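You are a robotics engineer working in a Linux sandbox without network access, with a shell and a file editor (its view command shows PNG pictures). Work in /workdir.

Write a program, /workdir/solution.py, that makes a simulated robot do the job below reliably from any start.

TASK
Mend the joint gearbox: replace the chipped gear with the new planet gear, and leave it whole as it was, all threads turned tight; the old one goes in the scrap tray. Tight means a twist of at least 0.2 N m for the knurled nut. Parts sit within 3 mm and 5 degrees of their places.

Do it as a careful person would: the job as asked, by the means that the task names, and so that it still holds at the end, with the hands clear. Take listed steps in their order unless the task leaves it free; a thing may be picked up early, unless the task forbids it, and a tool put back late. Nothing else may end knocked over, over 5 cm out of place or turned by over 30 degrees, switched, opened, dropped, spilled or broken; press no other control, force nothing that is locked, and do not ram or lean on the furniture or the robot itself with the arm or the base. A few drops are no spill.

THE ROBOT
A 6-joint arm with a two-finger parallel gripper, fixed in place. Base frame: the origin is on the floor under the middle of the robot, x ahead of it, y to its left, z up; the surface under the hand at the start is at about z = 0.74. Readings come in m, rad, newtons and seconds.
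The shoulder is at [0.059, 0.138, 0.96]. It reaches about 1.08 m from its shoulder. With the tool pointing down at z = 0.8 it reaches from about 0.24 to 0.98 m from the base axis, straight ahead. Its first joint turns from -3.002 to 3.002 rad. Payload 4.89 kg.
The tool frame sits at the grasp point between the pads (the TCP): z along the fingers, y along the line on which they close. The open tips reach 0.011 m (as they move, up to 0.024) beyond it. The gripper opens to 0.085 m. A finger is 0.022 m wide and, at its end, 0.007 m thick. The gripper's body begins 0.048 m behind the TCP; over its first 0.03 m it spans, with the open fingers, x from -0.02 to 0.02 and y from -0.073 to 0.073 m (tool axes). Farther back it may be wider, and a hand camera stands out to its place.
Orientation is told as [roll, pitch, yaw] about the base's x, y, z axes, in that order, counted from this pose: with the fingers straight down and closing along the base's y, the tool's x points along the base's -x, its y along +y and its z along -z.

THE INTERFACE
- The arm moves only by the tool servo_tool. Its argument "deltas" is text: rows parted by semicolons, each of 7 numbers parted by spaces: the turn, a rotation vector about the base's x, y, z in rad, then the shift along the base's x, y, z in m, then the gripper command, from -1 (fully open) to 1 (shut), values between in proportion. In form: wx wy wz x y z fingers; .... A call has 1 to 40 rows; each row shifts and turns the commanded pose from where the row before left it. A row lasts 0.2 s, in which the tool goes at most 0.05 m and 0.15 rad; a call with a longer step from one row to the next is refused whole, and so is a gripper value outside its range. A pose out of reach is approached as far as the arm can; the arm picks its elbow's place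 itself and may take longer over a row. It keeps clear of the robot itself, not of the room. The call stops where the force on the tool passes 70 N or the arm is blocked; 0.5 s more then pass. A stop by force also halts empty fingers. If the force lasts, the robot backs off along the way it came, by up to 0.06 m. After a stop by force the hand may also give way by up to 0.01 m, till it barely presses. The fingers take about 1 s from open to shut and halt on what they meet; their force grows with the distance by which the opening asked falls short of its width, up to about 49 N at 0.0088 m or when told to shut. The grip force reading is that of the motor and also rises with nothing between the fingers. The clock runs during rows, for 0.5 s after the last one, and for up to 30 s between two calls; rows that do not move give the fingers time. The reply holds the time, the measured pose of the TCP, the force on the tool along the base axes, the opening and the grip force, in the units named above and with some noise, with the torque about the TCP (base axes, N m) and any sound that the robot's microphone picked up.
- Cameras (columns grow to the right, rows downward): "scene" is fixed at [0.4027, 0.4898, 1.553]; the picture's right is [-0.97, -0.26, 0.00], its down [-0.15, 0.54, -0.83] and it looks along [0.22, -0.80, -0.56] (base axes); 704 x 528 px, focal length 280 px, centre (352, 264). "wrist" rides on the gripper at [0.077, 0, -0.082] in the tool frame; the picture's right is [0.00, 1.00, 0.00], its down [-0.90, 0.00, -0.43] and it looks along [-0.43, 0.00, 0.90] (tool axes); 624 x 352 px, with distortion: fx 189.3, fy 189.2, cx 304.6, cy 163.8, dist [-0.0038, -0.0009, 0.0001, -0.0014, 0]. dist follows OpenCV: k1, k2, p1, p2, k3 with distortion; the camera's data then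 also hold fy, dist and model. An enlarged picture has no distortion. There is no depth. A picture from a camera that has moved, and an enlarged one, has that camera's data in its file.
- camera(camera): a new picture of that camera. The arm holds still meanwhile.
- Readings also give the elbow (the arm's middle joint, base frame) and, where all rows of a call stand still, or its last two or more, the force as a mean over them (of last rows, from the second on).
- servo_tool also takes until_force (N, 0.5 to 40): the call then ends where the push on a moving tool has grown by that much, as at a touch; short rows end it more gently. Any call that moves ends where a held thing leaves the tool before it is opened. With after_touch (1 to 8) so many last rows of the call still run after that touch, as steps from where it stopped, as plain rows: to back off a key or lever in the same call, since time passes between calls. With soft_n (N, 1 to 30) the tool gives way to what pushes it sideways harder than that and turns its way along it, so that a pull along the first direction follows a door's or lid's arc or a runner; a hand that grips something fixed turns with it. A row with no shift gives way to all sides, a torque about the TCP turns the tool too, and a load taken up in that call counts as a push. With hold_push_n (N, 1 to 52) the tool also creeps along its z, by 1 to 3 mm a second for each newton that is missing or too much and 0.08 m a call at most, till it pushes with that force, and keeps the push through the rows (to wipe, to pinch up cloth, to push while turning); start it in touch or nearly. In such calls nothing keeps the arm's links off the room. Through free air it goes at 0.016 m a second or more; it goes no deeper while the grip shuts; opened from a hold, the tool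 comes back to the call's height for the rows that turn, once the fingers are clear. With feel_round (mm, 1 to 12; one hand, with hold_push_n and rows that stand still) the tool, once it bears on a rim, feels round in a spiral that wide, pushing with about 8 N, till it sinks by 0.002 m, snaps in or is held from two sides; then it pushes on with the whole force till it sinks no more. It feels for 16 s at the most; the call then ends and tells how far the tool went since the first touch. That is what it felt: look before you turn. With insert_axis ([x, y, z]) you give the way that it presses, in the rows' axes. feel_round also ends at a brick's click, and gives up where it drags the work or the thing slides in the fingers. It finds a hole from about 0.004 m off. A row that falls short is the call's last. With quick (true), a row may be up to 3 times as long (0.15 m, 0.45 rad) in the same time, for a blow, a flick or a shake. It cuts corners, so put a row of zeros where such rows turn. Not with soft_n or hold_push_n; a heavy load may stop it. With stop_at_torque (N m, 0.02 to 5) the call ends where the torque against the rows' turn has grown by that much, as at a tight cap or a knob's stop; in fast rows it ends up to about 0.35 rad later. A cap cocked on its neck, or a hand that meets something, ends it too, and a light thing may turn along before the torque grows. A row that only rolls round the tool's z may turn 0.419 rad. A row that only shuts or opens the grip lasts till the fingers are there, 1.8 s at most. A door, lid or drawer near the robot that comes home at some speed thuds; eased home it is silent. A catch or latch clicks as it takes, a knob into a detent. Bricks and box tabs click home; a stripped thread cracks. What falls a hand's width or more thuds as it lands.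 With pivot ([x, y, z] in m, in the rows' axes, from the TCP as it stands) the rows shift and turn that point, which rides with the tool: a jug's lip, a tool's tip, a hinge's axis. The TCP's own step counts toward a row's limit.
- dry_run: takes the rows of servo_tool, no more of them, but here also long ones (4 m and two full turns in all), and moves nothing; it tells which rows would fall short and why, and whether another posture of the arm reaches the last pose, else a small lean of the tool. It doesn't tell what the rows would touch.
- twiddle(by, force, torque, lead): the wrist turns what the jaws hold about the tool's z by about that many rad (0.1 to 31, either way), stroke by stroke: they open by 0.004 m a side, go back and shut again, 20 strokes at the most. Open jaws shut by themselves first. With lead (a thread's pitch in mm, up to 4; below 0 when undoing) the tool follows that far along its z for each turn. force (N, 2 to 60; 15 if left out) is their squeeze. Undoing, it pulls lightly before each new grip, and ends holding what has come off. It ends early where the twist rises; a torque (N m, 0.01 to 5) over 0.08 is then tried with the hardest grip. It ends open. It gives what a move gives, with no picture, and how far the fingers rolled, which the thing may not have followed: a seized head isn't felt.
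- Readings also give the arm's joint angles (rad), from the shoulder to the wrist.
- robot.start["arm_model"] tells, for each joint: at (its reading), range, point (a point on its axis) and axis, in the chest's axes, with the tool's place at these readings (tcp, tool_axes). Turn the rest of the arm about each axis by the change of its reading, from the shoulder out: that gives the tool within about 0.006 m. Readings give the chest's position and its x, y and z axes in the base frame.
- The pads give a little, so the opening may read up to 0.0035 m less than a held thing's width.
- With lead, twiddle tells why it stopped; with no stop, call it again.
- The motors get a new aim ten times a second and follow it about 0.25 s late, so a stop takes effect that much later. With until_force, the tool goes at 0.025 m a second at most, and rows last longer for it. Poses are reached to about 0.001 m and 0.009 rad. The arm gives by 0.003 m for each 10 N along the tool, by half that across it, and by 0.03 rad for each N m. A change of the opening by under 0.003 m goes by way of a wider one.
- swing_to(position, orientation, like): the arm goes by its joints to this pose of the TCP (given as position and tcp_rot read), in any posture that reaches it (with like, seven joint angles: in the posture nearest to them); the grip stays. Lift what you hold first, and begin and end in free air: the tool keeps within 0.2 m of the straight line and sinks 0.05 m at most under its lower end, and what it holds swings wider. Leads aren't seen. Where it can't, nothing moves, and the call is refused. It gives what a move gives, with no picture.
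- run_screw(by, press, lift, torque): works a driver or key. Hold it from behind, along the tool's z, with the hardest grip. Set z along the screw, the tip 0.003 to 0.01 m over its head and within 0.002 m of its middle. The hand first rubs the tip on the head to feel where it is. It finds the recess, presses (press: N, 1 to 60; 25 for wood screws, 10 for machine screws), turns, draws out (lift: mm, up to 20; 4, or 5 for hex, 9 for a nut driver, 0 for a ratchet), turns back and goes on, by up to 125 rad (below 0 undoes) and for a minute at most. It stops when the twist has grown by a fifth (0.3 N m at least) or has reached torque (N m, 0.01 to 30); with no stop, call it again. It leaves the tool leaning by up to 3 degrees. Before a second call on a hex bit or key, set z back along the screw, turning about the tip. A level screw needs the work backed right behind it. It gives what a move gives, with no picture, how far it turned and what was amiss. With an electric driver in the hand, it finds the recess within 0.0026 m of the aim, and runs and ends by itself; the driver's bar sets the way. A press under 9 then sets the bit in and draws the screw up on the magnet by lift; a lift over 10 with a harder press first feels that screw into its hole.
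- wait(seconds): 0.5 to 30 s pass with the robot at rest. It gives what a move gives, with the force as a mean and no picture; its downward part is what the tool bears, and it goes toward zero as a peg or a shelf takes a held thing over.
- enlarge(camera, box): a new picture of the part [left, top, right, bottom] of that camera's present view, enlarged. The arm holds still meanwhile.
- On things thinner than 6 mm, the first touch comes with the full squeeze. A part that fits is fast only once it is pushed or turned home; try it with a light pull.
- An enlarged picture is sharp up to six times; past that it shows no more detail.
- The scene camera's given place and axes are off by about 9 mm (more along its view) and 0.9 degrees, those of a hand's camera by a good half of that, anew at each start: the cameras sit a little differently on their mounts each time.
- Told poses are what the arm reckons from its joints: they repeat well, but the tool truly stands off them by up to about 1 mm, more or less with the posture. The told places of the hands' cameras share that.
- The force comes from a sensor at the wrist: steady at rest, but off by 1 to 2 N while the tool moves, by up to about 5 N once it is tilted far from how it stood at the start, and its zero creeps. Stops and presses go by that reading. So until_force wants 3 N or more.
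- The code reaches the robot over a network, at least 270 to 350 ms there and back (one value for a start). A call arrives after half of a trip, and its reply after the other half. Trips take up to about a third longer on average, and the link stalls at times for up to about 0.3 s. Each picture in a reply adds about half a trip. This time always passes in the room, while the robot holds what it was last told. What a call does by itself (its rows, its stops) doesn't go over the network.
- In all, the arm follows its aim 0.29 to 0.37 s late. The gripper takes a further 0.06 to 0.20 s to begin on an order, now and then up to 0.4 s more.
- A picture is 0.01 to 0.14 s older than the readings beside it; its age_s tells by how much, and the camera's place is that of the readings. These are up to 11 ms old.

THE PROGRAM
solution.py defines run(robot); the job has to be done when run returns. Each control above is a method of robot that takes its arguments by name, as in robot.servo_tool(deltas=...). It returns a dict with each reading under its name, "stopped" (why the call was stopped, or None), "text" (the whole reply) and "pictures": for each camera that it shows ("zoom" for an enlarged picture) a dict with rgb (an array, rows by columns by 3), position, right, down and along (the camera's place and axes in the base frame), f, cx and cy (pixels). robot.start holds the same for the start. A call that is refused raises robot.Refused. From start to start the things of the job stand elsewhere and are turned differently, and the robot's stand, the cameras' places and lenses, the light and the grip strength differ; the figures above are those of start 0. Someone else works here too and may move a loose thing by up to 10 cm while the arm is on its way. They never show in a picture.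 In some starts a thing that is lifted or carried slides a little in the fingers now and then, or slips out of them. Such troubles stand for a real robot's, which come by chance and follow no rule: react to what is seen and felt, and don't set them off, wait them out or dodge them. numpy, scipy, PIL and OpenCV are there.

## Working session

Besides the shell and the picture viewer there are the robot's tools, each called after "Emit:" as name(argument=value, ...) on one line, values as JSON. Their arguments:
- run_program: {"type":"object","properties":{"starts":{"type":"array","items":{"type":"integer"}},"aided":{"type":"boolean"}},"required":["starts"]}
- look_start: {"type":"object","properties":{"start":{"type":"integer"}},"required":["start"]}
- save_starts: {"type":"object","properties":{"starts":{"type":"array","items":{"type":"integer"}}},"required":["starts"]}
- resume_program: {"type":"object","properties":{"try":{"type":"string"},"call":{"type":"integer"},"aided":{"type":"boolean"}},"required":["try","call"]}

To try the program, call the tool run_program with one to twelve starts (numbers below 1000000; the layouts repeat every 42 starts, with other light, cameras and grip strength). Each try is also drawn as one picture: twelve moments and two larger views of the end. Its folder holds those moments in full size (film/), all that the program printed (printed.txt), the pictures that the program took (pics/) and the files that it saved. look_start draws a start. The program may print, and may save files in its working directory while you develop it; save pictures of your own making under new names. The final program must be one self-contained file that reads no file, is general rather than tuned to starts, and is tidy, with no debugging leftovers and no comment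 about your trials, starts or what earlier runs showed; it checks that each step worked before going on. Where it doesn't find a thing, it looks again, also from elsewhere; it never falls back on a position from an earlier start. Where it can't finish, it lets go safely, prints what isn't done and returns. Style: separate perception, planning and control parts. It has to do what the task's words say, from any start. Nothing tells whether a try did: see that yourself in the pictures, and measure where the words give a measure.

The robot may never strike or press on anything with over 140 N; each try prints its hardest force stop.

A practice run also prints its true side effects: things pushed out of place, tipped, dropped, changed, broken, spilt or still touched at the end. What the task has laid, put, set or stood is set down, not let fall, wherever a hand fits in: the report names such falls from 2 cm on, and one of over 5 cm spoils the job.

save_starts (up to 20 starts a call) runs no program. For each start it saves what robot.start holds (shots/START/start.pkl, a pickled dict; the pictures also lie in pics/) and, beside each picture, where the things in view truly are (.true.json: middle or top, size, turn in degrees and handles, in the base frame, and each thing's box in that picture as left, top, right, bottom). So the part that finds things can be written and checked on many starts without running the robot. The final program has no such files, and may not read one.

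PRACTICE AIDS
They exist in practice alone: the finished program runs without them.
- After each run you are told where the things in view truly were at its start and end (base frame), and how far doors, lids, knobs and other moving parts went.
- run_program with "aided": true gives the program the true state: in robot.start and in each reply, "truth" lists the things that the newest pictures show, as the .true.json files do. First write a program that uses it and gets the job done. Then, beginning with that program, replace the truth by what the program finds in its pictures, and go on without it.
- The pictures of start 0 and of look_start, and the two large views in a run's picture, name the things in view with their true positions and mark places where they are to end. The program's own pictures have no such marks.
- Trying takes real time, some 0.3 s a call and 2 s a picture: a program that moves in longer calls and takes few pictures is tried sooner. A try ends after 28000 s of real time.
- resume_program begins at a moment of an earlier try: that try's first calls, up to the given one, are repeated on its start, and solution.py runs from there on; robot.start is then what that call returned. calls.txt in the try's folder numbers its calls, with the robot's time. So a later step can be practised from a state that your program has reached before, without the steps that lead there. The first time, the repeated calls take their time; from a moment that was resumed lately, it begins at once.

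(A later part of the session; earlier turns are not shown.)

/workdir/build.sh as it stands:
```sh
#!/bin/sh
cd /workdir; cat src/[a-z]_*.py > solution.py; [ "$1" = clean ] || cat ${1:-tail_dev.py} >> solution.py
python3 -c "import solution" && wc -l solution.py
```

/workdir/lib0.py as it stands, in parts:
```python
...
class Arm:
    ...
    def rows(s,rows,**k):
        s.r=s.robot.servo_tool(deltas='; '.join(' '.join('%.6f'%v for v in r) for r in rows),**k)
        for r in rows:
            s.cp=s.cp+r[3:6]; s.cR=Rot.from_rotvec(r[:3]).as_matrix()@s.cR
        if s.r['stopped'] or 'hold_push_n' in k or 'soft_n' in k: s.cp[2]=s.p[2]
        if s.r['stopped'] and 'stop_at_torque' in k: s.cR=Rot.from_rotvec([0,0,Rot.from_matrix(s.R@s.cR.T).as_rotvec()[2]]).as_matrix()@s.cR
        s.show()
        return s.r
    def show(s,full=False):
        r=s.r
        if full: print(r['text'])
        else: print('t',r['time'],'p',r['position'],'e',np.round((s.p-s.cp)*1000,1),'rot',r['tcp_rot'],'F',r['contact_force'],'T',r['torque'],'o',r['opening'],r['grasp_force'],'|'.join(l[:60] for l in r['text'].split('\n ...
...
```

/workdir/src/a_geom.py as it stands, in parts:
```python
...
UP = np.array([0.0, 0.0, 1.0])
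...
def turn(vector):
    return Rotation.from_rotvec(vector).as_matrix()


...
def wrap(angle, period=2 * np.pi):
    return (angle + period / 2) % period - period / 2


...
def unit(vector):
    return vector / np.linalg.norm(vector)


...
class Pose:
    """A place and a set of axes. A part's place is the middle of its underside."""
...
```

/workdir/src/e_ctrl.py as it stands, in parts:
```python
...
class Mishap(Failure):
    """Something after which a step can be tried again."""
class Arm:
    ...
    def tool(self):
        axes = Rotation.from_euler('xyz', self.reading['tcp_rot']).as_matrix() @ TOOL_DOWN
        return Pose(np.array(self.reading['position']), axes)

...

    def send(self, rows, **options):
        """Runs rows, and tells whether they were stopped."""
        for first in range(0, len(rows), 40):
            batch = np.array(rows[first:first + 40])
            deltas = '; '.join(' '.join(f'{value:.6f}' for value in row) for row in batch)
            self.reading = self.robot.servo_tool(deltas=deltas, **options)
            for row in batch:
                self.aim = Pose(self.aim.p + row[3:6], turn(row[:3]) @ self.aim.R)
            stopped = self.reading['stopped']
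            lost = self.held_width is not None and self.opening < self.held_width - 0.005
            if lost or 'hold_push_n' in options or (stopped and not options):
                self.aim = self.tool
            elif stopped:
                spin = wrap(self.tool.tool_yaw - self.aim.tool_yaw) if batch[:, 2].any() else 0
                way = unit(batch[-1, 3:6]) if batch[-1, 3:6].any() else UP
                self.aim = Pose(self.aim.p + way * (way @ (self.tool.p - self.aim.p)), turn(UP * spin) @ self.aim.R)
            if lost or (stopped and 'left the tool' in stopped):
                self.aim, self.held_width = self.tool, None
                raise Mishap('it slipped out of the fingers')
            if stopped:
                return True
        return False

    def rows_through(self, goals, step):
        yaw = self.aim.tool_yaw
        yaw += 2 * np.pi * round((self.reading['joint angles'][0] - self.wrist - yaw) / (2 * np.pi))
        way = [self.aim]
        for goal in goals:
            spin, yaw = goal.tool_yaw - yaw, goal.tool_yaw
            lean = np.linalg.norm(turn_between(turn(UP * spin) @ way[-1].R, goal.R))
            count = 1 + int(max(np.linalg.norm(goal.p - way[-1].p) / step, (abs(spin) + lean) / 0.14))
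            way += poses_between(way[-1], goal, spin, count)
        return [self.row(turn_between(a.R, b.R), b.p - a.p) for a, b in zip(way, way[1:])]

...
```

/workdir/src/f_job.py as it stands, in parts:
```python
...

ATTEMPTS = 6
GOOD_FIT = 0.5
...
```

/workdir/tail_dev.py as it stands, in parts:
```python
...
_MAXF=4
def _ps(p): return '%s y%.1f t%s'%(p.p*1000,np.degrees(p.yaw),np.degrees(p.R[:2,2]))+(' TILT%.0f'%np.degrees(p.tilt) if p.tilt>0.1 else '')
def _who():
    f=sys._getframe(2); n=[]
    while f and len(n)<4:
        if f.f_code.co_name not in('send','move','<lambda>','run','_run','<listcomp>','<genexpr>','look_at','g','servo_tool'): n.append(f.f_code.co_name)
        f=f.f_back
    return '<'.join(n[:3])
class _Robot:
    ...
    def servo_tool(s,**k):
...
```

```bash
cd /workdir && python3 - <<'EOF'
p='src/e_ctrl.py'
s=open(p).read()
old=s[s.index("    def send(self, rows, **options):"):s.index("    def rows_through(")]
new='''    def call(self, rows, **options):
        deltas = '; '.join(' '.join(f'{value:.6f}' for value in row) for row in rows)
        self.reading = self.robot.servo_tool(deltas=deltas, **options)
        return self.reading['stopped'] or ''

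    def send(self, rows, **options):
        """Runs rows, and tells whether they were stopped."""
        for first in range(0, len(rows), 40):
            batch = np.array(rows[first:first + 40])
            stopped = self.call(batch, **options)
            for row in batch:
                self.aim = Pose(self.aim.p + row[3:6], turn(row[:3]) @ self.aim.R)
            if 'left the tool' in stopped or (self.held_width and self.opening < self.held_width - 0.005):
                self.call([self.row(shift=UP * 0.0003)] * 4)    # the fingers close up, and the robot notes the loss
                self.aim, self.held_width = self.tool, None
                raise Mishap('it slipped out of the fingers')
            if 'hold_push_n' in options or (stopped and not options):
                self.aim = self.tool
            elif stopped:
                spin = wrap(self.tool.tool_yaw - self.aim.tool_yaw) if batch[:, 2].any() else 0
                way = unit(batch[-1, 3:6]) if batch[-1, 3:6].any() else UP
                self.aim = Pose(self.aim.p + way * (way @ (self.tool.p - self.aim.p)), turn(UP * spin) @ self.aim.R)
            if stopped:
                return True
        return False

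'''
s=s.replace(old,new)
open(p,'w').write(s)
p='src/f_job.py'
s=open(p).read()
s=s.replace("ATTEMPTS = 6","ATTEMPTS = 10")
open(p,'w').write(s)
EOF
sed -i 's/^_FAULT=.*/_FAULT=0.22/; s/^_MAXF=.*/_MAXF=5/' tail_dev.py && ./build.sh
cat > show.sh <<'EOF'
#!/bin/sh
# show.sh rundir : recovery story
grep -E "FAULT|^The |^Stopped|fit_fallen|places knurled|places bearing|places ring|places chipped|Traceback|Error|heard" $1/printed.txt | cut -c1-${2:-200}
EOF
chmod +x show.sh
```

```text
1578 solution.py
```

Emit:
run_program(starts=[0,3,5,6,7,8], aided=true)

```text
start 0: the program ran to its end; ended at 901 s after 384 calls; force stops 0; side effects: none; picture: runs/013_start0/film.png
truly, at the start (base frame, m): sun gear middle [0.79, 0.077, 0.809], turned -90.0 degrees; planet gear middle [0.723, 0.193, 0.751], turned 63.0 degrees; planet gear middle [0.808, 0.109, 0.809], turned -75.0 degrees; ring gear middle [0.79, 0.077, 0.831], turned -90.0 degrees; bearing cover middle [0.807, 0.077, 0.843], turned -90.0 degrees; knurled nut middle [0.869, 0.077, 0.848], turned -90.0 degrees; knurled nut middle [0.75, 0.146, 0.848], turned -90.0 degrees; knurled nut middle [0.75, 0.009, 0.848], turned -90.0 degrees; chipped gear middle [0.754, 0.076, 0.809], turned -75.0 degrees; scrap top [0.785, -0.228, 0.744], turned -90.0 degrees
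truly, at the end (base frame, m): sun gear middle [0.79, 0.077, 0.809], turned -90.0 degrees; planet gear middle [0.754, 0.078, 0.809], turned 105.0 degrees; planet gear middle [0.808, 0.046, 0.809], turned -75.0 degrees; planet gear middle [0.808, 0.109, 0.809], turned -75.0 degrees; ring gear middle [0.79, 0.078, 0.831], turned -90.0 degrees; bearing cover middle [0.807, 0.078, 0.843], turned -90.0 degrees; knurled nut middle [0.869, 0.077, 0.848], turned -164.0 degrees; knurled nut middle [0.751, 0.146, 0.848], turned -172.0 degrees; knurled nut middle [0.751, 0.009, 0.848], turned -157.0 degrees; chipped gear middle [0.786, -0.228, 0.755], turned -75.0 degrees; scrap top [0.785, -0.228, 0.744], turned -90.0 degrees
 
#363 t865 call<stroke<screw_down [750.5   9.6 867.1] [ -0.2  -0.2 -65.4] F [-1.   0.   0.3] Tz -0.03 o25.2/14 stopped in row 12: the torque grew by the amount asked; the commanded pose is now the measured one
#364 t868 call<tighten<screw_down [750.7   9.6 867.3] [ 0.  -0.3 70.7] F [ 0.6  0.1 -0.1] Tz -0.02 o34.3/0 
#365 t870 call<tighten<screw_down [750.7   9.6 867.4] [ 0.  -0.3 70.5] F [0.4 0.2 0. ] Tz -0.01 o25.9/49 
#366 t871 call<tighten<screw_down [750.7   9.6 867.4] [ 0.  -0.3 65.6] F [-0.3 -0.2  0.7] Tz 0.05 o25.9/49 
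#367 t873 call<tighten<screw_down [750.8   9.6 867.4] [ 0.  -0.3 60.4] F [ 0.2 -0.5  0.1] Tz 0.06 o25.9/49 
#368 t874 call<tighten<screw_down [750.8   9.6 867.4] [ 0.  -0.3 55.3] F [-0.9 -0.6  1. ] Tz 0.09 o25.9/49 
#369 t876 call<tighten<screw_down [750.8   9.6 867.4] [ 0.  -0.4 49.9] F [-1.3 -0.4  1.4] Tz 0.15 o25.9/49 
#370 t878 call<tighten<screw_down [750.8   9.6 867.4] [ 0.  -0.3 45.1] F [-0.4 -0.7  0.7] Tz 0.21 o25.9/48 
#371 t879 call<tighten<screw_down [750.8   9.6 867.4] [ 0.  -0.3 40.1] F [-0.2 -0.3  0.5] Tz 0.31 o25.9/49 
#372 t881 call<tighten<screw_down [750.9   9.5 867.3] [ 0.  -0.3 35.1] F [ 0.4 -0.5  0.1] Tz 0.3 o25.9/49 
#373 t882 call<tighten<screw_down [750.9   9.6 867. ] [ 0.  -0.3 29.7] F [ 0.  -0.3  0.2] Tz 0.27 o25.5/48 
#374 t885 call<tighten<screw_down [750.8   9.3 866.4] [ 0.1 -0.3 24.2] F [-1.4 -0.3 -0.8] Tz -0.03 o25.5/48 
#375 t886 call<tighten<screw_down [751.2   9.4 866.3] [ 0.1 -0.3 19.5] F [-0.4  0.  -3. ] Tz 0.3 o24.8/49 
#376 t888 call<tighten<screw_down [751.    9.3 866.3] [ 0.  -0.5 14.6] F [ 3.5  0.1 -4.1] Tz 0.39 o25.2/48 
#377 t890 call<tighten<screw_down [751.1   9.3 866.3] [ 0.1 -0.1  9.6] F [ 0.1 -1.4 -4.2] Tz 0.45 o25.2/49 
#378 t891 call<tighten<screw_down [751.    9.3 866.2] [ 0.  -0.3  4.4] F [ 2.8  0.4 -3.8] Tz 0.57 o25.2/48 
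#379 t894 call<open_to<examine [750.9   9.3 865.3] [ 0.  -0.4  3.6] F [ 0.2 -0.4  0.4] Tz -0.02 o38.1/0 
#380 t895 call<rise<travel [749.9   9.3 891.6] [ 0.  -0.4  3.6] F [ 0.3 -0.4  0.2] Tz -0.01 o38.1/0 
#381 t896 call<travel<examine [750.9   9.5 902.2] [-0.1  0.1  1. ] F [-0.3 -0.2 -0.2] Tz -0.01 o38.1/0 
   L53 fit_standing knurled nut [750.6   9.6 840.6] y-7.0 t[0. 0.] S0.92 d [-0.   0.2  0.1] TRUE [751.   9.] z0.84 y-157.0 t0 
The gearbox is mended.
#383 t898 call<rise<free_hand [750.2   9.3 932.8] [-0.1 -0.1  1. ] F [ 0.1 -0.2 -0.1] Tz -0.01 o38.1/0 
#384 t900 call<travel<withdraw [ 680.1   77.6 1090.4] [-0.1 -0.2  0.6] F [ 0.2 -0.7  0. ] Tz -0.02 o38.1/0

start 3: the program ran to its end; ended at 892 s after 385 calls; force stops 0; side effects: none; picture: runs/013_start3/film.png
truly, at the start (base frame, m): sun gear middle [0.64, 0.227, 0.809], turned -90.0 degrees; planet gear middle [0.549, 0.118, 0.751], turned -100.0 degrees; planet gear middle [0.658, 0.196, 0.809], turned -75.0 degrees; planet gear middle [0.658, 0.259, 0.809], turned -75.0 degrees; ring gear middle [0.64, 0.228, 0.831], turned -90.0 degrees; bearing cover middle [0.657, 0.227, 0.843], turned -90.0 degrees; knurled nut middle [0.719, 0.227, 0.848], turned -90.0 degrees; knurled nut middle [0.6, 0.296, 0.848], turned -90.0 degrees; knurled nut middle [0.6, 0.159, 0.848], turned -90.0 degrees; chipped gear middle [0.604, 0.226, 0.809], turned -75.0 degrees; scrap top [0.681, 0.019, 0.744], turned -98.0 degrees; scrap tray middle [0.681, 0.019, 0.755], turned -98.0 degrees
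truly, at the end (base frame, m): sun gear middle [0.64, 0.227, 0.809], turned -90.0 degrees; planet gear middle [0.604, 0.228, 0.809], turned -105.0 degrees; planet gear middle [0.658, 0.196, 0.809], turned -75.0 degrees; planet gear middle [0.658, 0.259, 0.809], turned -75.0 degrees; ring gear middle [0.64, 0.227, 0.831], turned -90.0 degrees; bearing cover middle [0.657, 0.227, 0.843], turned -90.0 degrees; knurled nut middle [0.719, 0.227, 0.848], turned 180.0 degrees; knurled nut middle [0.601, 0.296, 0.848], turned 171.0 degrees; knurled nut middle [0.6, 0.159, 0.848], turned -173.0 degrees; chipped gear middle [0.681, 0.019, 0.755], turned -74.0 degrees; scrap top [0.681, 0.019, 0.744], turned -98.0 degrees; scrap tray middle [0.681, 0.019, 0.755], turned -98.0 degrees
F [-0.1  0.   0.6] Tz 0.0 o34.7/0 
#364 t860 call<stroke<screw_down [600.  158.9 868.2] [ -0.1  -0.2 -56.6] F [-1.6 -0.6  1.1] Tz 0.0 o25.3/17 stopped in row 13: the torque grew by the amount asked; the commanded pose is now the measured one
#365 t862 call<tighten<screw_down [600. 159. 868.] [ 0.2 -0.2 73.8] F [-0.3  0.2  0.5] Tz 0.0 o34.5/0 
#366 t864 call<tighten<screw_down [600.  159.  868.1] [ 0.1 -0.2 73.7] F [-0.3  0.1  0.8] Tz 0.0 o25.5/50 
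#367 t865 call<tighten<screw_down [600.  159.  868.1] [ 0.2 -0.2 68.9] F [ 0.6 -0.3  0.5] Tz 0.07 o25.5/50 
#368 t867 call<tighten<screw_down [600.1 159.  868.1] [ 0.1  0.  63.7] F [-1.3  0.5  2.1] Tz 0.12 o25.5/50 
#369 t869 call<tighten<screw_down [600.1 159.  868.1] [ 0.1 -0.1 58.4] F [ 1.7 -0.5  0.5] Tz 0.12 o25.5/50 
#370 t870 call<tighten<screw_down [600.1 159.1 868.1] [ 0.1 -0.1 53.6] F [-0.9  0.1  2.1] Tz 0.2 o25.3/50 
#371 t872 call<tighten<screw_down [600.1 159.1 868.1] [ 0.  -0.1 48.4] F [ 0.3 -1.   0.6] Tz 0.2 o25.3/50 
#372 t874 call<tighten<screw_down [600.2 159.1 868.1] [ 0.  -0.1 43.3] F [ 0.9 -0.3  0.6] Tz 0.27 o25.3/50 
#373 t875 call<tighten<screw_down [600.3 159.1 868.1] [ 0.  -0.1 38.2] F [-0.2  0.4  1.3] Tz 0.39 o25.3/50 
#374 t877 call<tighten<screw_down [600.3 159.1 868. ] [ 0.1 -0.1 33.3] F [0.1 0.  0.6] Tz 0.4 o25.3/50 
#375 t878 call<tighten<screw_down [600.4 159.1 868. ] [ 0.  -0.1 28.2] F [-0.3  0.   1.5] Tz 0.46 o25.3/50 
#376 t880 call<tighten<screw_down [600.4 159.1 867.9] [ 0.1 -0.2 23.1] F [0.4 0.1 0.6] Tz 0.51 o25.3/50 
#377 t881 call<tighten<screw_down [600.2 159.  867.9] [ 0.1 -0.3 18.1] F [2.8 1.5 0.7] Tz 0.56 o25.5/50 
#378 t883 call<tighten<screw_down [600.1 158.9 867.9] [ 0.1 -0.1 12.6] F [0.  0.3 0.6] Tz 0.39 o26.0/49 
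#379 t885 call<tighten<screw_down [600.1 158.9 867.8] [ 0.1 -0.1  7.4] F [ 0.3 -0.3  0.5] Tz 0.41 o26.0/50 
#380 t886 call<open_to<examine [600.1 158.9 867.8] [ 0.1 -0.1  6.6] F [-0.1  0.   0.8] Tz 0.0 o37.5/0 
#381 t887 call<rise<travel [600.3 158.9 891.2] [ 0.1 -0.1  6.6] F [0.  0.1 0.4] Tz -0.01 o37.5/0 
#382 t888 call<travel<examine [600.  158.8 902.6] [ 0.1 -0.1  3.6] F [ 0.  -0.3  0.2] Tz 0.0 o37.5/0 
   L52 fit_standing knurled nut [600.  158.7 841.2] y-2.8 t[0. 0.] S0.92 d [-0.1 -0.2  0.1] TRUE [600. 159.] z0.84 y-173.0 t0 
The gearbox is mended.
#384 t890 call<rise<free_hand [600.  158.9 932.7] [ 0.2 -0.1  3.6] F [0.3 0.  0.3] Tz 0.0 o37.5/0 
#385 t892 call<travel<withdraw [ 530.4  227.7 1090.9] [-0.1 -0.2  1.6] F [-0.2 -0.2  0.3] Tz 0.02 o37.5/0

start 5: the program ran to its end; ended at 892 s after 380 calls; force stops 0; side effects: none; picture: runs/013_start5/film.png
truly, at the start (base frame, m): sun gear middle [0.64, 0.277, 0.809], turned -90.0 degrees; planet gear middle [0.692, 0.458, 0.751], turned 150.0 degrees; planet gear middle [0.658, 0.246, 0.809], turned -75.0 degrees; planet gear middle [0.658, 0.309, 0.809], turned -75.0 degrees; ring gear middle [0.64, 0.278, 0.831], turned -90.0 degrees; bearing cover middle [0.657, 0.277, 0.843], turned -90.0 degrees; knurled nut middle [0.719, 0.277, 0.848], turned -90.0 degrees; knurled nut middle [0.6, 0.346, 0.848], turned -90.0 degrees; knurled nut middle [0.6, 0.209, 0.848], turned -90.0 degrees; chipped gear middle [0.604, 0.276, 0.809], turned -75.0 degrees; scrap top [0.594, 0.104, 0.744], turned 152.0 degrees
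truly, at the end (base frame, m): sun gear middle [0.64, 0.277, 0.809], turned -90.0 degrees; planet gear middle [0.604, 0.277, 0.809], turned 165.0 degrees; planet gear middle [0.658, 0.246, 0.809], turned -75.0 degrees; planet gear middle [0.658, 0.309, 0.809], turned -75.0 degrees; ring gear middle [0.64, 0.278, 0.831], turned -90.0 degrees; bearing cover middle [0.657, 0.278, 0.843], turned -90.0 degrees; knurled nut middle [0.719, 0.277, 0.848], turned 179.0 degrees; knurled nut middle [0.6, 0.346, 0.848], turned 165.0 degrees; knurled nut middle [0.601, 0.209, 0.848], turned 179.0 degrees; chipped gear middle [0.594, 0.103, 0.755], turned -74.0 degrees; scrap top [0.594, 0.104, 0.744], turned 152.0 degrees; scrap tray middle [0.594, 0.104, 0.755], turned 152.0 degrees
5.5/25 
#359 t854 call<wind_back<screw_down [601.  209.7 867.2] [  0.3  -0.1 171.4] F [-0.9 -0.2  1. ] Tz -0.01 o34.5/0 
#360 t858 call<stroke<screw_down [600.1 209.5 866.3] [  0.2   0.  -46.5] F [-0.7 -0.6  0.1] Tz -0.2 o25.2/25 stopped in row 12: the torque grew by the amount asked; the commanded pose is now the measured one
#361 t860 call<tighten<screw_down [600.3 210.  866.9] [ 0.3 -0.1 71.2] F [-0.7 -0.5  0.3] Tz -0.02 o34.5/0 
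#362 t862 call<tighten<screw_down [600.6 210.  866.9] [ 0.3  0.  71.2] F [ 2.2 -0.7  0.1] Tz -0.08 o25.2/46 
#363 t863 call<tighten<screw_down [600.6 209.9 866.9] [ 0.3 -0.1 66.4] F [-1.2  0.9  1.3] Tz 0.25 o25.2/46 
#364 t865 call<tighten<screw_down [600.6 209.9 866.8] [ 0.3 -0.2 61.4] F [2.7 0.6 0.7] Tz 0.24 o25.2/46 
#365 t867 call<tighten<screw_down [600.6 209.8 866.7] [ 0.2 -0.3 56.4] F [ 0.5 -0.5 -0.1] Tz 0.35 o25.2/46 
#366 t868 call<tighten<screw_down [600.6 209.8 866.6] [ 0.2 -0.3 51.5] F [4.2 0.5 0.7] Tz 0.36 o25.2/46 
#367 t870 call<tighten<screw_down [600.6 209.8 866.5] [ 0.3 -0.4 46.5] F [2.8 0.  0.6] Tz 0.49 o25.2/45 
#368 t872 call<tighten<screw_down [600.7 209.8 866.4] [ 0.2  0.  41.1] F [2.5 0.6 0.3] Tz 0.36 o25.5/46 
#369 t873 call<tighten<screw_down [600.5 209.4 866.1] [ 0.1 -0.2 36. ] F [-1.4 -0.4  0.1] Tz 0.42 o25.5/46 
#370 t875 call<tighten<screw_down [600.4 209.3 865.9] [ 0.1 -0.2 30.5] F [-0.9 -1.   0.7] Tz 0.25 o26.1/46 
#371 t877 call<tighten<screw_down [600.5 209.4 865.9] [ 0.1 -0.1 25. ] F [-2.4  0.7  1. ] Tz 0.16 o25.5/46 
#372 t880 call<tighten<screw_down [600.6 209.4 866. ] [ 0.1  0.  19.7] F [ 1.   0.7 -3.1] Tz -0.06 o25.5/46 
#373 t882 call<tighten<screw_down [600.8 209.5 866.2] [ 0.1  0.  15.2] F [-0.7 -1.  -2.8] Tz 0.34 o25.2/45 
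#374 t883 call<tighten<screw_down [600.4 209.3 866.2] [ 0.1 -0.1 10.3] F [-1.7 -0.6  0.5] Tz 0.45 o25.2/46 
#375 t886 call<open_to<examine [600.3 209.5 867.1] [0.1 0.  9.5] F [-1.3 -0.2  0.5] Tz -0.01 o38.0/0 
#376 t887 call<rise<travel [600.2 209.4 890.9] [ 0.1 -0.1  9.5] F [-1.4  0.2  0.4] Tz -0.03 o38.0/0 
#377 t888 call<travel<examine [600.1 209.3 902.7] [ 0.1 -0.1  1.6] F [-0.3 -0.4  0. ] Tz -0.02 o38.0/0 
   L52 fit_standing knurled nut [600.2 209.9 840.1] y-10.4 t[0. 0.] S0.94 d [-0.2  0.2  0.3] TRUE [601. 209.] z0.84 y179.0 t0 
The gearbox is mended.
#379 t890 call<rise<free_hand [600.2 209.6 931.8] [ 0.1 -0.1  1.6] F [-1.6 -0.3 -0.1] Tz -0.01 o38.0/0 
#380 t892 call<travel<withdraw [ 529.8  278.4 1089.8] [-0.1 -0.1  0.7] F [-0.3 -0.9 -0.1] Tz -0.04 o38.0/0

start 6: the program ran to its end; ended at 880 s after 381 calls; force stops 0; side effects: none; picture: runs/013_start6/film.png
truly, at the start (base frame, m): sun gear middle [0.79, 0.077, 0.809], turned -90.0 degrees; planet gear middle [0.678, 0.14, 0.751], turned -154.0 degrees; planet gear middle [0.808, 0.046, 0.809], turned -75.0 degrees; ring gear middle [0.79, 0.078, 0.831], turned -90.0 degrees; bearing cover middle [0.807, 0.077, 0.843], turned -90.0 degrees; knurled nut middle [0.869, 0.077, 0.848], turned -90.0 degrees; knurled nut middle [0.75, 0.146, 0.848], turned -90.0 degrees; knurled nut middle [0.75, 0.009, 0.848], turned -90.0 degrees; chipped gear middle [0.754, 0.076, 0.809], turned -75.0 degrees; scrap top [0.785, -0.228, 0.744], turned -90.0 degrees
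truly, at the end (base frame, m): sun gear middle [0.79, 0.077, 0.809], turned -90.0 degrees; planet gear middle [0.754, 0.078, 0.809], turned -166.0 degrees; planet gear middle [0.808, 0.046, 0.809], turned -75.0 degrees; planet gear middle [0.808, 0.109, 0.809], turned -75.0 degrees; ring gear middle [0.79, 0.078, 0.831], turned -90.0 degrees; bearing cover middle [0.807, 0.077, 0.843], turned -90.0 degrees; knurled nut middle [0.869, 0.077, 0.848], turned -166.0 degrees; knurled nut middle [0.751, 0.146, 0.848], turned -171.0 degrees; knurled nut middle [0.75, 0.009, 0.848], turned -159.0 degrees; chipped gear middle [0.785, -0.229, 0.755], turned -75.0 degrees; scrap top [0.785, -0.228, 0.744], turned -90.0 degrees
#360 t834 call<wind_back<screw_down [750.3   9.3 868.3] [  0.2   0.  153.1] F [ 0.   1.1 -0.2] Tz 0.0 o34.3/0 
#361 t840 call<stroke<screw_down [750.1   9.6 867.3] [   0.1    0.  -173.3] F [-1.   0.3  0.2] Tz -0.02 o25.2/14 
#362 t845 call<wind_back<screw_down [750.5   9.6 866.9] [  0.1   0.  152.9] F [-0.2  0.6  0.4] Tz 0.01 o34.3/0 
#363 t849 call<stroke<screw_down [750.3   9.8 866.3] [  0.2   0.1 -61.8] F [-1.   0.7  0.3] Tz -0.26 o25.2/18 stopped in row 12: the torque grew by the amount asked; the commanded pose is now the measured one
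#364 t851 call<tighten<screw_down [750.3   9.8 866.5] [ 0.4  0.1 69.8] F [-0.5  0.8 -0.7] Tz 0.01 o34.3/0 
#365 t853 call<tighten<screw_down [750.6   9.7 866.6] [ 0.3  0.1 69.7] F [ 2.7 -0.3 -0.3] Tz -0.01 o26.0/37 
#366 t855 call<tighten<screw_down [750.6   9.7 866.6] [ 0.1  0.  65. ] F [ 0.1  0.5 -0.3] Tz 0.33 o26.0/38 
#367 t856 call<tighten<screw_down [750.7   9.7 866.2] [ 0.1  0.  59.8] F [0.1 0.6 1.1] Tz 0.25 o25.6/38 
#368 t858 call<tighten<screw_down [750.7   9.8 866. ] [ 0.   0.  54.8] F [ 1.4  0.9 -0.1] Tz 0.22 o25.2/38 
#369 t859 call<tighten<screw_down [750.8   9.9 865.9] [ 0.   0.  49.6] F [ 1.1  0.5 -0.2] Tz 0.34 o25.2/38 
#370 t861 call<tighten<screw_down [750.8   9.9 866. ] [ 0.  -0.1 44.4] F [ 3.9 -0.2  0.2] Tz 0.42 o25.2/38 
#371 t862 call<tighten<screw_down [750.7   9.8 866. ] [-0.1  0.  39.4] F [ 3.7 -0.4  0.7] Tz 0.42 o25.2/38 
#372 t864 call<tighten<screw_down [750.8   9.8 866. ] [ 0.   0.  34.4] F [ 1.7 -0.2  0.5] Tz 0.33 o25.6/38 
#373 t867 call<tighten<screw_down [750.7   9.7 865.9] [ 0.2  0.2 28.7] F [-1.1  0.4  0.2] Tz 0.27 o25.6/38 
#374 t869 call<tighten<screw_down [750.5   9.5 865.9] [ 0.1  0.2 23.7] F [-1.   0.3 -3.1] Tz 0.34 o26.0/38 
#375 t870 call<tighten<screw_down [750.7   9.6 865.9] [ 0.1  0.3 18.6] F [ 1.1 -0.3 -3.3] Tz 0.3 o26.0/38 
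#376 t873 call<open_to<examine [750.3   9.6 866.6] [ 0.1  0.3 17.9] F [ 0.1  0.4 -0.5] Tz 0.0 o37.6/0 
#377 t874 call<rise<travel [750.3   9.5 890.9] [ 0.1  0.2 17.9] F [-0.1  0.1 -0.4] Tz -0.02 o37.6/0 
#378 t876 call<travel<examine [750.7   9.4 901.6] [ 0.  -0.2  0.5] F [ 0.1  0.2 -0.1] Tz 0.0 o37.6/0 
   L52 fit_standing knurled nut [750.2   9.2 839.8] y11.7 t[0. 0.] S0.91 d [-0.2 -0.2  0.2] TRUE [750.   9.] z0.84 y-159.0 t0 
The gearbox is mended.
#380 t878 call<rise<free_hand [750.6   9.4 931.4] [0.  0.  0.6] F [ 0.3  0.5 -0.9] Tz -0.02 o37.6/0 
#381 t880 call<travel<withdraw [ 679.4   78.  1089.9] [0.  0.  0.6] F [-0.2  0.  -0.1] Tz -0.01 o37.6/0

start 7: the program ran to its end; ended at 976 s after 447 calls; force stops 0; side effects: none; picture: runs/013_start7/film.png
truly, at the start (base frame, m): sun gear middle [0.64, 0.227, 0.809], turned -90.0 degrees; planet gear middle [0.539, 0.08, 0.751], turned -178.0 degrees; planet gear middle [0.658, 0.196, 0.809], turned -75.0 degrees; planet gear middle [0.658, 0.259, 0.809], turned -75.0 degrees; ring gear middle [0.64, 0.228, 0.831], turned -90.0 degrees; bearing cover middle [0.657, 0.227, 0.843], turned -90.0 degrees; knurled nut middle [0.719, 0.227, 0.848], turned -90.0 degrees; knurled nut middle [0.6, 0.296, 0.848], turned -90.0 degrees; knurled nut middle [0.6, 0.159, 0.848], turned -90.0 degrees; chipped gear middle [0.604, 0.226, 0.809], turned -75.0 degrees; scrap top [0.635, -0.078, 0.744], turned -90.0 degrees; scrap tray middle [0.635, -0.078, 0.755], turned -90.0 degrees
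truly, at the end (base frame, m): sun gear middle [0.64, 0.227, 0.809], turned -90.0 degrees; planet gear middle [0.604, 0.228, 0.809], turned -165.0 degrees; planet gear middle [0.658, 0.196, 0.809], turned -75.0 degrees; planet gear middle [0.658, 0.259, 0.809], turned -75.0 degrees; ring gear middle [0.64, 0.228, 0.831], turned -90.0 degrees; bearing cover middle [0.658, 0.228, 0.843], turned -90.0 degrees; knurled nut middle [0.719, 0.227, 0.848], turned -174.0 degrees; knurled nut middle [0.6, 0.296, 0.848], turned -176.0 degrees; knurled nut middle [0.601, 0.159, 0.848], turned 3.0 degrees; chipped gear middle [0.635, -0.078, 0.755], turned -74.0 degrees; scrap top [0.635, -0.078, 0.744], turned -90.0 degrees
call<wind_back<screw_down [601.1 158.9 870.4] [ -0.1  -0.2 166. ] F [ 0.1 -0.6  0.1] Tz 0.03 o34.4/0 
#427 t935 call<stroke<screw_down [600.8 159.2 868.6] [  -0.1    0.2 -160.4] F [-0.7 -0.8 -0.1] Tz -0.01 o25.2/19 
#428 t940 call<wind_back<screw_down [600.8 159.1 868.8] [ -0.1  -0.3 165.8] F [ 0.2 -0.6  0.2] Tz 0.01 o34.4/0 
#429 t944 call<stroke<screw_down [600.7 159.  867.8] [  -0.1   -0.3 -160.9] F [ 0.2 -0.9  0. ] Tz 0.04 o25.2/19 
#430 t949 call<wind_back<screw_down [600.8 158.9 868. ] [ -0.1  -0.2 166. ] F [ 0.3 -0.7  0.1] Tz 0.03 o34.4/0 
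#431 t952 call<stroke<screw_down [600.8 158.5 867.6] [  0.1  -0.3 -50.5] F [ 0.  -2.3 -0.1] Tz -0.24 o25.2/19 stopped in row 12: the torque grew by the amount asked; the commanded pose is now the measured one
#432 t955 call<tighten<screw_down [600.4 159.3 867.6] [ 0.2 -0.3 69.8] F [ 0.4 -0.3 -0.3] Tz 0.02 o34.4/0 
#433 t956 call<tighten<screw_down [600.5 159.1 867.6] [ 0.1 -0.2 69.6] F [-1.1  0.2  0.4] Tz 0.04 o25.2/40 
#434 t958 call<tighten<screw_down [600.5 159.1 867.6] [ 0.1 -0.2 64.9] F [ 0.2 -0.5  0.7] Tz 0.25 o25.2/40 
#435 t959 call<tighten<screw_down [600.6 159.2 867.6] [ 0.1 -0.2 60. ] F [-0.2 -0.9  0.1] Tz 0.43 o25.2/40 
#436 t960 call<tighten<screw_down [600.7 159.3 867.6] [ 0.1 -0.3 55. ] F [ 0.5 -0.5  0. ] Tz 0.38 o25.2/40 
#437 t962 call<tighten<screw_down [600.7 159.3 867.5] [-0.1 -0.2 49.8] F [ 1.1 -1.5 -0.2] Tz 0.42 o25.2/40 
#438 t963 call<tighten<screw_down [600.7 159.3 867.5] [-0.1 -0.3 44.7] F [2.  0.3 0.3] Tz 0.6 o25.6/39 
#439 t965 call<tighten<screw_down [600.5 159.  867.5] [ 0.  -0.3 39.3] F [ 0.3 -2.  -0.1] Tz 0.44 o26.0/40 
#440 t966 call<tighten<screw_down [600.7 159.1 867.4] [ 0.  -0.3 34.3] F [-0.7 -0.6  1. ] Tz 0.31 o26.0/40 
#441 t968 call<tighten<screw_down [600.6 159.2 867.3] [-0.1 -0.4 28.7] F [ 2.4  0.1 -0.4] Tz 0.31 o26.0/40 
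#442 t969 call<open_to<examine [600.6 159.2 867.3] [-0.2 -0.4 28.1] F [ 0.3 -1.   0.5] Tz 0.03 o37.6/0 
#443 t970 call<rise<travel [600.5 159.2 891.3] [-0.2 -0.4 28.1] F [ 0.4 -0.5  0.1] Tz 0.0 o37.6/0 
#444 t972 call<travel<examine [600.1 158.8 902.2] [-0.3 -0.1  0.4] F [-0.1 -0.8 -0.3] Tz 0.01 o37.6/0 
   L65 fit_standing knurled nut [600.5 158.9 840.3] y-6.6 t[0. 0.] S0.91 d [-0.1  0.2 -0.2] TRUE [601. 159.] z0.84 y3.0 t0 
The gearbox is mended.
#446 t974 call<rise<free_hand [600.4 158.9 932.8] [-0.2 -0.2  0.6] F [ 0.4 -1.  -0.6] Tz 0.01 o37.6/0 
#447 t975 call<travel<withdraw [ 529.6  227.8 1090.3] [-0.1  0.   0.6] F [-0.2 -0.9 -0.2] Tz 0.02 o37.6/0

start 8: the program ran to its end; ended at 883 s after 380 calls; force stops 0; side effects: none; picture: runs/013_start8/film.png
truly, at the start (base frame, m): planet gear middle [0.644, -0.03, 0.751], turned -122.0 degrees; planet gear middle [0.808, 0.096, 0.809], turned -75.0 degrees; planet gear middle [0.808, 0.159, 0.809], turned -75.0 degrees; ring gear middle [0.79, 0.128, 0.831], turned -90.0 degrees; bearing cover middle [0.807, 0.127, 0.843], turned -90.0 degrees; knurled nut middle [0.869, 0.127, 0.848], turned -90.0 degrees; knurled nut middle [0.75, 0.196, 0.848], turned -90.0 degrees; knurled nut middle [0.75, 0.059, 0.848], turned -90.0 degrees; chipped gear middle [0.754, 0.126, 0.809], turned -75.0 degrees; scrap top [0.785, -0.178, 0.744], turned -90.0 degrees
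truly, at the end (base frame, m): sun gear middle [0.79, 0.127, 0.809], turned -90.0 degrees; planet gear middle [0.754, 0.128, 0.809], turned -135.0 degrees; planet gear middle [0.808, 0.096, 0.809], turned -75.0 degrees; planet gear middle [0.808, 0.159, 0.809], turned -75.0 degrees; ring gear middle [0.79, 0.128, 0.831], turned -90.0 degrees; bearing cover middle [0.807, 0.128, 0.843], turned -90.0 degrees; knurled nut middle [0.869, 0.127, 0.848], turned -170.0 degrees; knurled nut middle [0.75, 0.196, 0.848], turned -177.0 degrees; knurled nut middle [0.751, 0.059, 0.848], turned -164.0 degrees; chipped gear middle [0.786, -0.178, 0.755], turned -73.0 degrees; scrap top [0.785, -0.177, 0.744], turned -90.0 degrees
25.6/23 
#359 t842 call<wind_back<screw_down [749.6  59.2 869.5] [  0.1  -0.1 157.1] F [ 0.4  0.5 -0.4] Tz 0.02 o34.8/0 
#360 t847 call<stroke<screw_down [750.   59.3 868.8] [   0.1   -0.2 -169.7] F [ 2.2 -2.5 -0.1] Tz 0.05 o25.3/19 
#361 t851 call<wind_back<screw_down [749.6  59.4 868.7] [  0.2  -0.1 157.3] F [0.5 0.5 0. ] Tz 0.02 o34.4/0 
#362 t855 call<stroke<screw_down [750.8  58.7 868.1] [  0.1  -0.1 -60.8] F [0.7 2.1 1.2] Tz -0.22 o25.3/22 stopped in row 13: the torque grew by the amount asked; the commanded pose is now the measured one
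#363 t858 call<tighten<screw_down [750.7  58.7 868.2] [ 0.2 -0.3 69.1] F [ 0.3  0.5 -0.4] Tz 0.0 o34.4/0 
#364 t859 call<tighten<screw_down [750.4  58.9 868.2] [ 0.3 -0.2 68.9] F [-3.2  1.3  2.1] Tz -0.02 o26.0/42 
#365 t861 call<tighten<screw_down [750.4  58.9 868.2] [ 0.3 -0.3 64.5] F [-1.2  0.7  1.3] Tz 0.25 o26.0/42 
#366 t862 call<tighten<screw_down [750.3  58.9 868.2] [ 0.2 -0.3 59.2] F [1.8 0.5 0.6] Tz 0.23 o25.6/42 
#367 t864 call<tighten<screw_down [750.3  59.  868.2] [ 0.2 -0.4 54.1] F [1.6 0.5 0.3] Tz 0.25 o25.3/42 
#368 t865 call<tighten<screw_down [750.3  59.1 868.2] [ 0.1 -0.4 49. ] F [-0.4  0.7  1. ] Tz 0.32 o25.3/42 
#369 t867 call<tighten<screw_down [750.3  59.1 868.1] [ 0.1 -0.4 43.8] F [-1.5  3.8  1.4] Tz 0.4 o25.3/42 
#370 t869 call<tighten<screw_down [750.   59.  868.2] [ 0.2 -0.5 39. ] F [ 0.1  0.9 -0.2] Tz 0.4 o25.3/42 
#371 t870 call<tighten<screw_down [750.   58.9 868.2] [ 0.2 -0.5 33.9] F [-0.2  2.2 -0.6] Tz 0.47 o25.3/42 
#372 t872 call<tighten<screw_down [749.9  58.9 868.2] [ 0.3 -0.6 28.7] F [0.5 0.5 0. ] Tz 0.45 o25.6/42 
#373 t873 call<tighten<screw_down [749.6  58.8 868.1] [ 0.4 -0.6 23.6] F [-1.9  2.8  0.3] Tz 0.45 o25.6/42 
#374 t875 call<tighten<screw_down [749.8  59.  868. ] [ 0.3 -0.5 18.2] F [-1.   0.6 -0.1] Tz 0.4 o26.0/42 
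#375 t876 call<open_to<examine [750.3  58.1 868.1] [ 0.3 -0.5 17.4] F [ 0.1  0.7 -0.7] Tz 0.01 o37.6/0 
#376 t878 call<rise<travel [750.4  59.  892.7] [ 0.3 -0.5 17.4] F [ 0.4  0.8 -0.7] Tz -0.01 o37.6/0 
#377 t879 call<travel<examine [750.1  59.  903.5] [ 0.3 -0.1  0.2] F [ 0.3  0.6 -0.1] Tz 0.01 o37.6/0 
   L52 fit_standing knurled nut [749.6  59.7 841.6] y-13.3 t[0. 0.] S0.87 d [-0.2  0.1  0.3] TRUE [751.  59.] z0.84 y-164.0 t0 
The gearbox is mended.
#379 t881 call<rise<free_hand [750.3  59.2 933.5] [ 0.3 -0.1  0.3] F [ 0.8  0.7 -0.7] Tz -0.02 o37.6/0 
#380 t883 call<travel<withdraw [ 680.6  127.4 1090.1] [ 0.  -0.1  0.3] F [1.1 0.8 0. ] Tz -0.01 o37.6/0
```

```bash
cd /workdir; for d in runs/013*; do echo $d; ./show.sh $d 170; done
python3 - <<'EOF'
p='/workdir/tail_dev.py'
s=open(p).read()
s=s.replace("not in('send','move',","not in('send','call','move',")
s=s.replace("def _ps(p):","""import builtins
_TR=[]
def print(*a,**k):
    if not _TR: _TR.append(open('trace.txt','w'))
    k.pop('flush',None); builtins.print(*a,file=_TR[0],flush=True)
    if str(a[0]).startswith(('The ','Stopped','FAULT')): builtins.print(' '.join(map(str,a))[:90],flush=True)
def _ps(p):""")
open(p,'w').write(s)
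EOF
sed -i 's/printed.txt/trace.txt/' show.sh; ./build.sh
```

```text
runs/013_start0
The gearbox is mended.
runs/013_start3
The gearbox is mended.
runs/013_start5
The gearbox is mended.
runs/013_start6
The gearbox is mended.
runs/013_start7
#115 t295 call<travel<set_down [475.9 159.7 890.2] [-0.1  0.1 -0.1] F [ 0.  -0.4  0.2] Tz -0.01 o0.0/1 heard: thud
The knurled nut: it slipped out of the fingers.
   L21 places knurled nut [[586.0, 171.0, 818.0], [584.0, 102.0, 740.0], [583.0, 282.0, 818.0], [657.0, 193.0, 818.0], [652.0, 267.0, 818.0]]
   L22 fit_fallen knurled nut [603.7 203.6 841.1] y-163.4 t[-47.4 -17.7] TILT118 S0.38 d [17.7 32.8 43. ] TRUE [585. 101.] z0.74 y-127.0 t180 cpu5
   L24 fit_fallen knurled nut [585.3 100.2 756.4] y-175.7 t[-0.  -0.2] TILT180 S0.89 d [ 1.2 -1.8 16.3] TRUE [585. 101.] z0.74 y-127.0 t180 cpu2
   L26 places knurled nut [[486.0, 164.0, 740.0], [586.0, 171.0, 818.0], [585.0, 285.0, 818.0], [656.0, 193.0, 818.0], [655.0, 264.0, 818.0]]
   L27 fit_fallen knurled nut [480.1 172.7 753. ] y136.2 t[ 27.5 -50.3] TILT90 S0.91 d [-5.7  8.9 13. ] TRUE [484. 166.] z0.737 y29.0 t90 cpu2
The ring gear: it slipped out of the fingers.
   L45 places ring gear [[436.0, 364.0, 740.0]]
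   L46 fit_fallen ring gear [435.5 366.6 740.9] y0.7 t[-0.  -0.1] S0.86 d [-0.2  2.7  0.8] TRUE [435. 367.] z0.74 y-89.0 t0 cpu5
The gearbox is mended.
runs/013_start8
The gearbox is mended.
1584 solution.py
```

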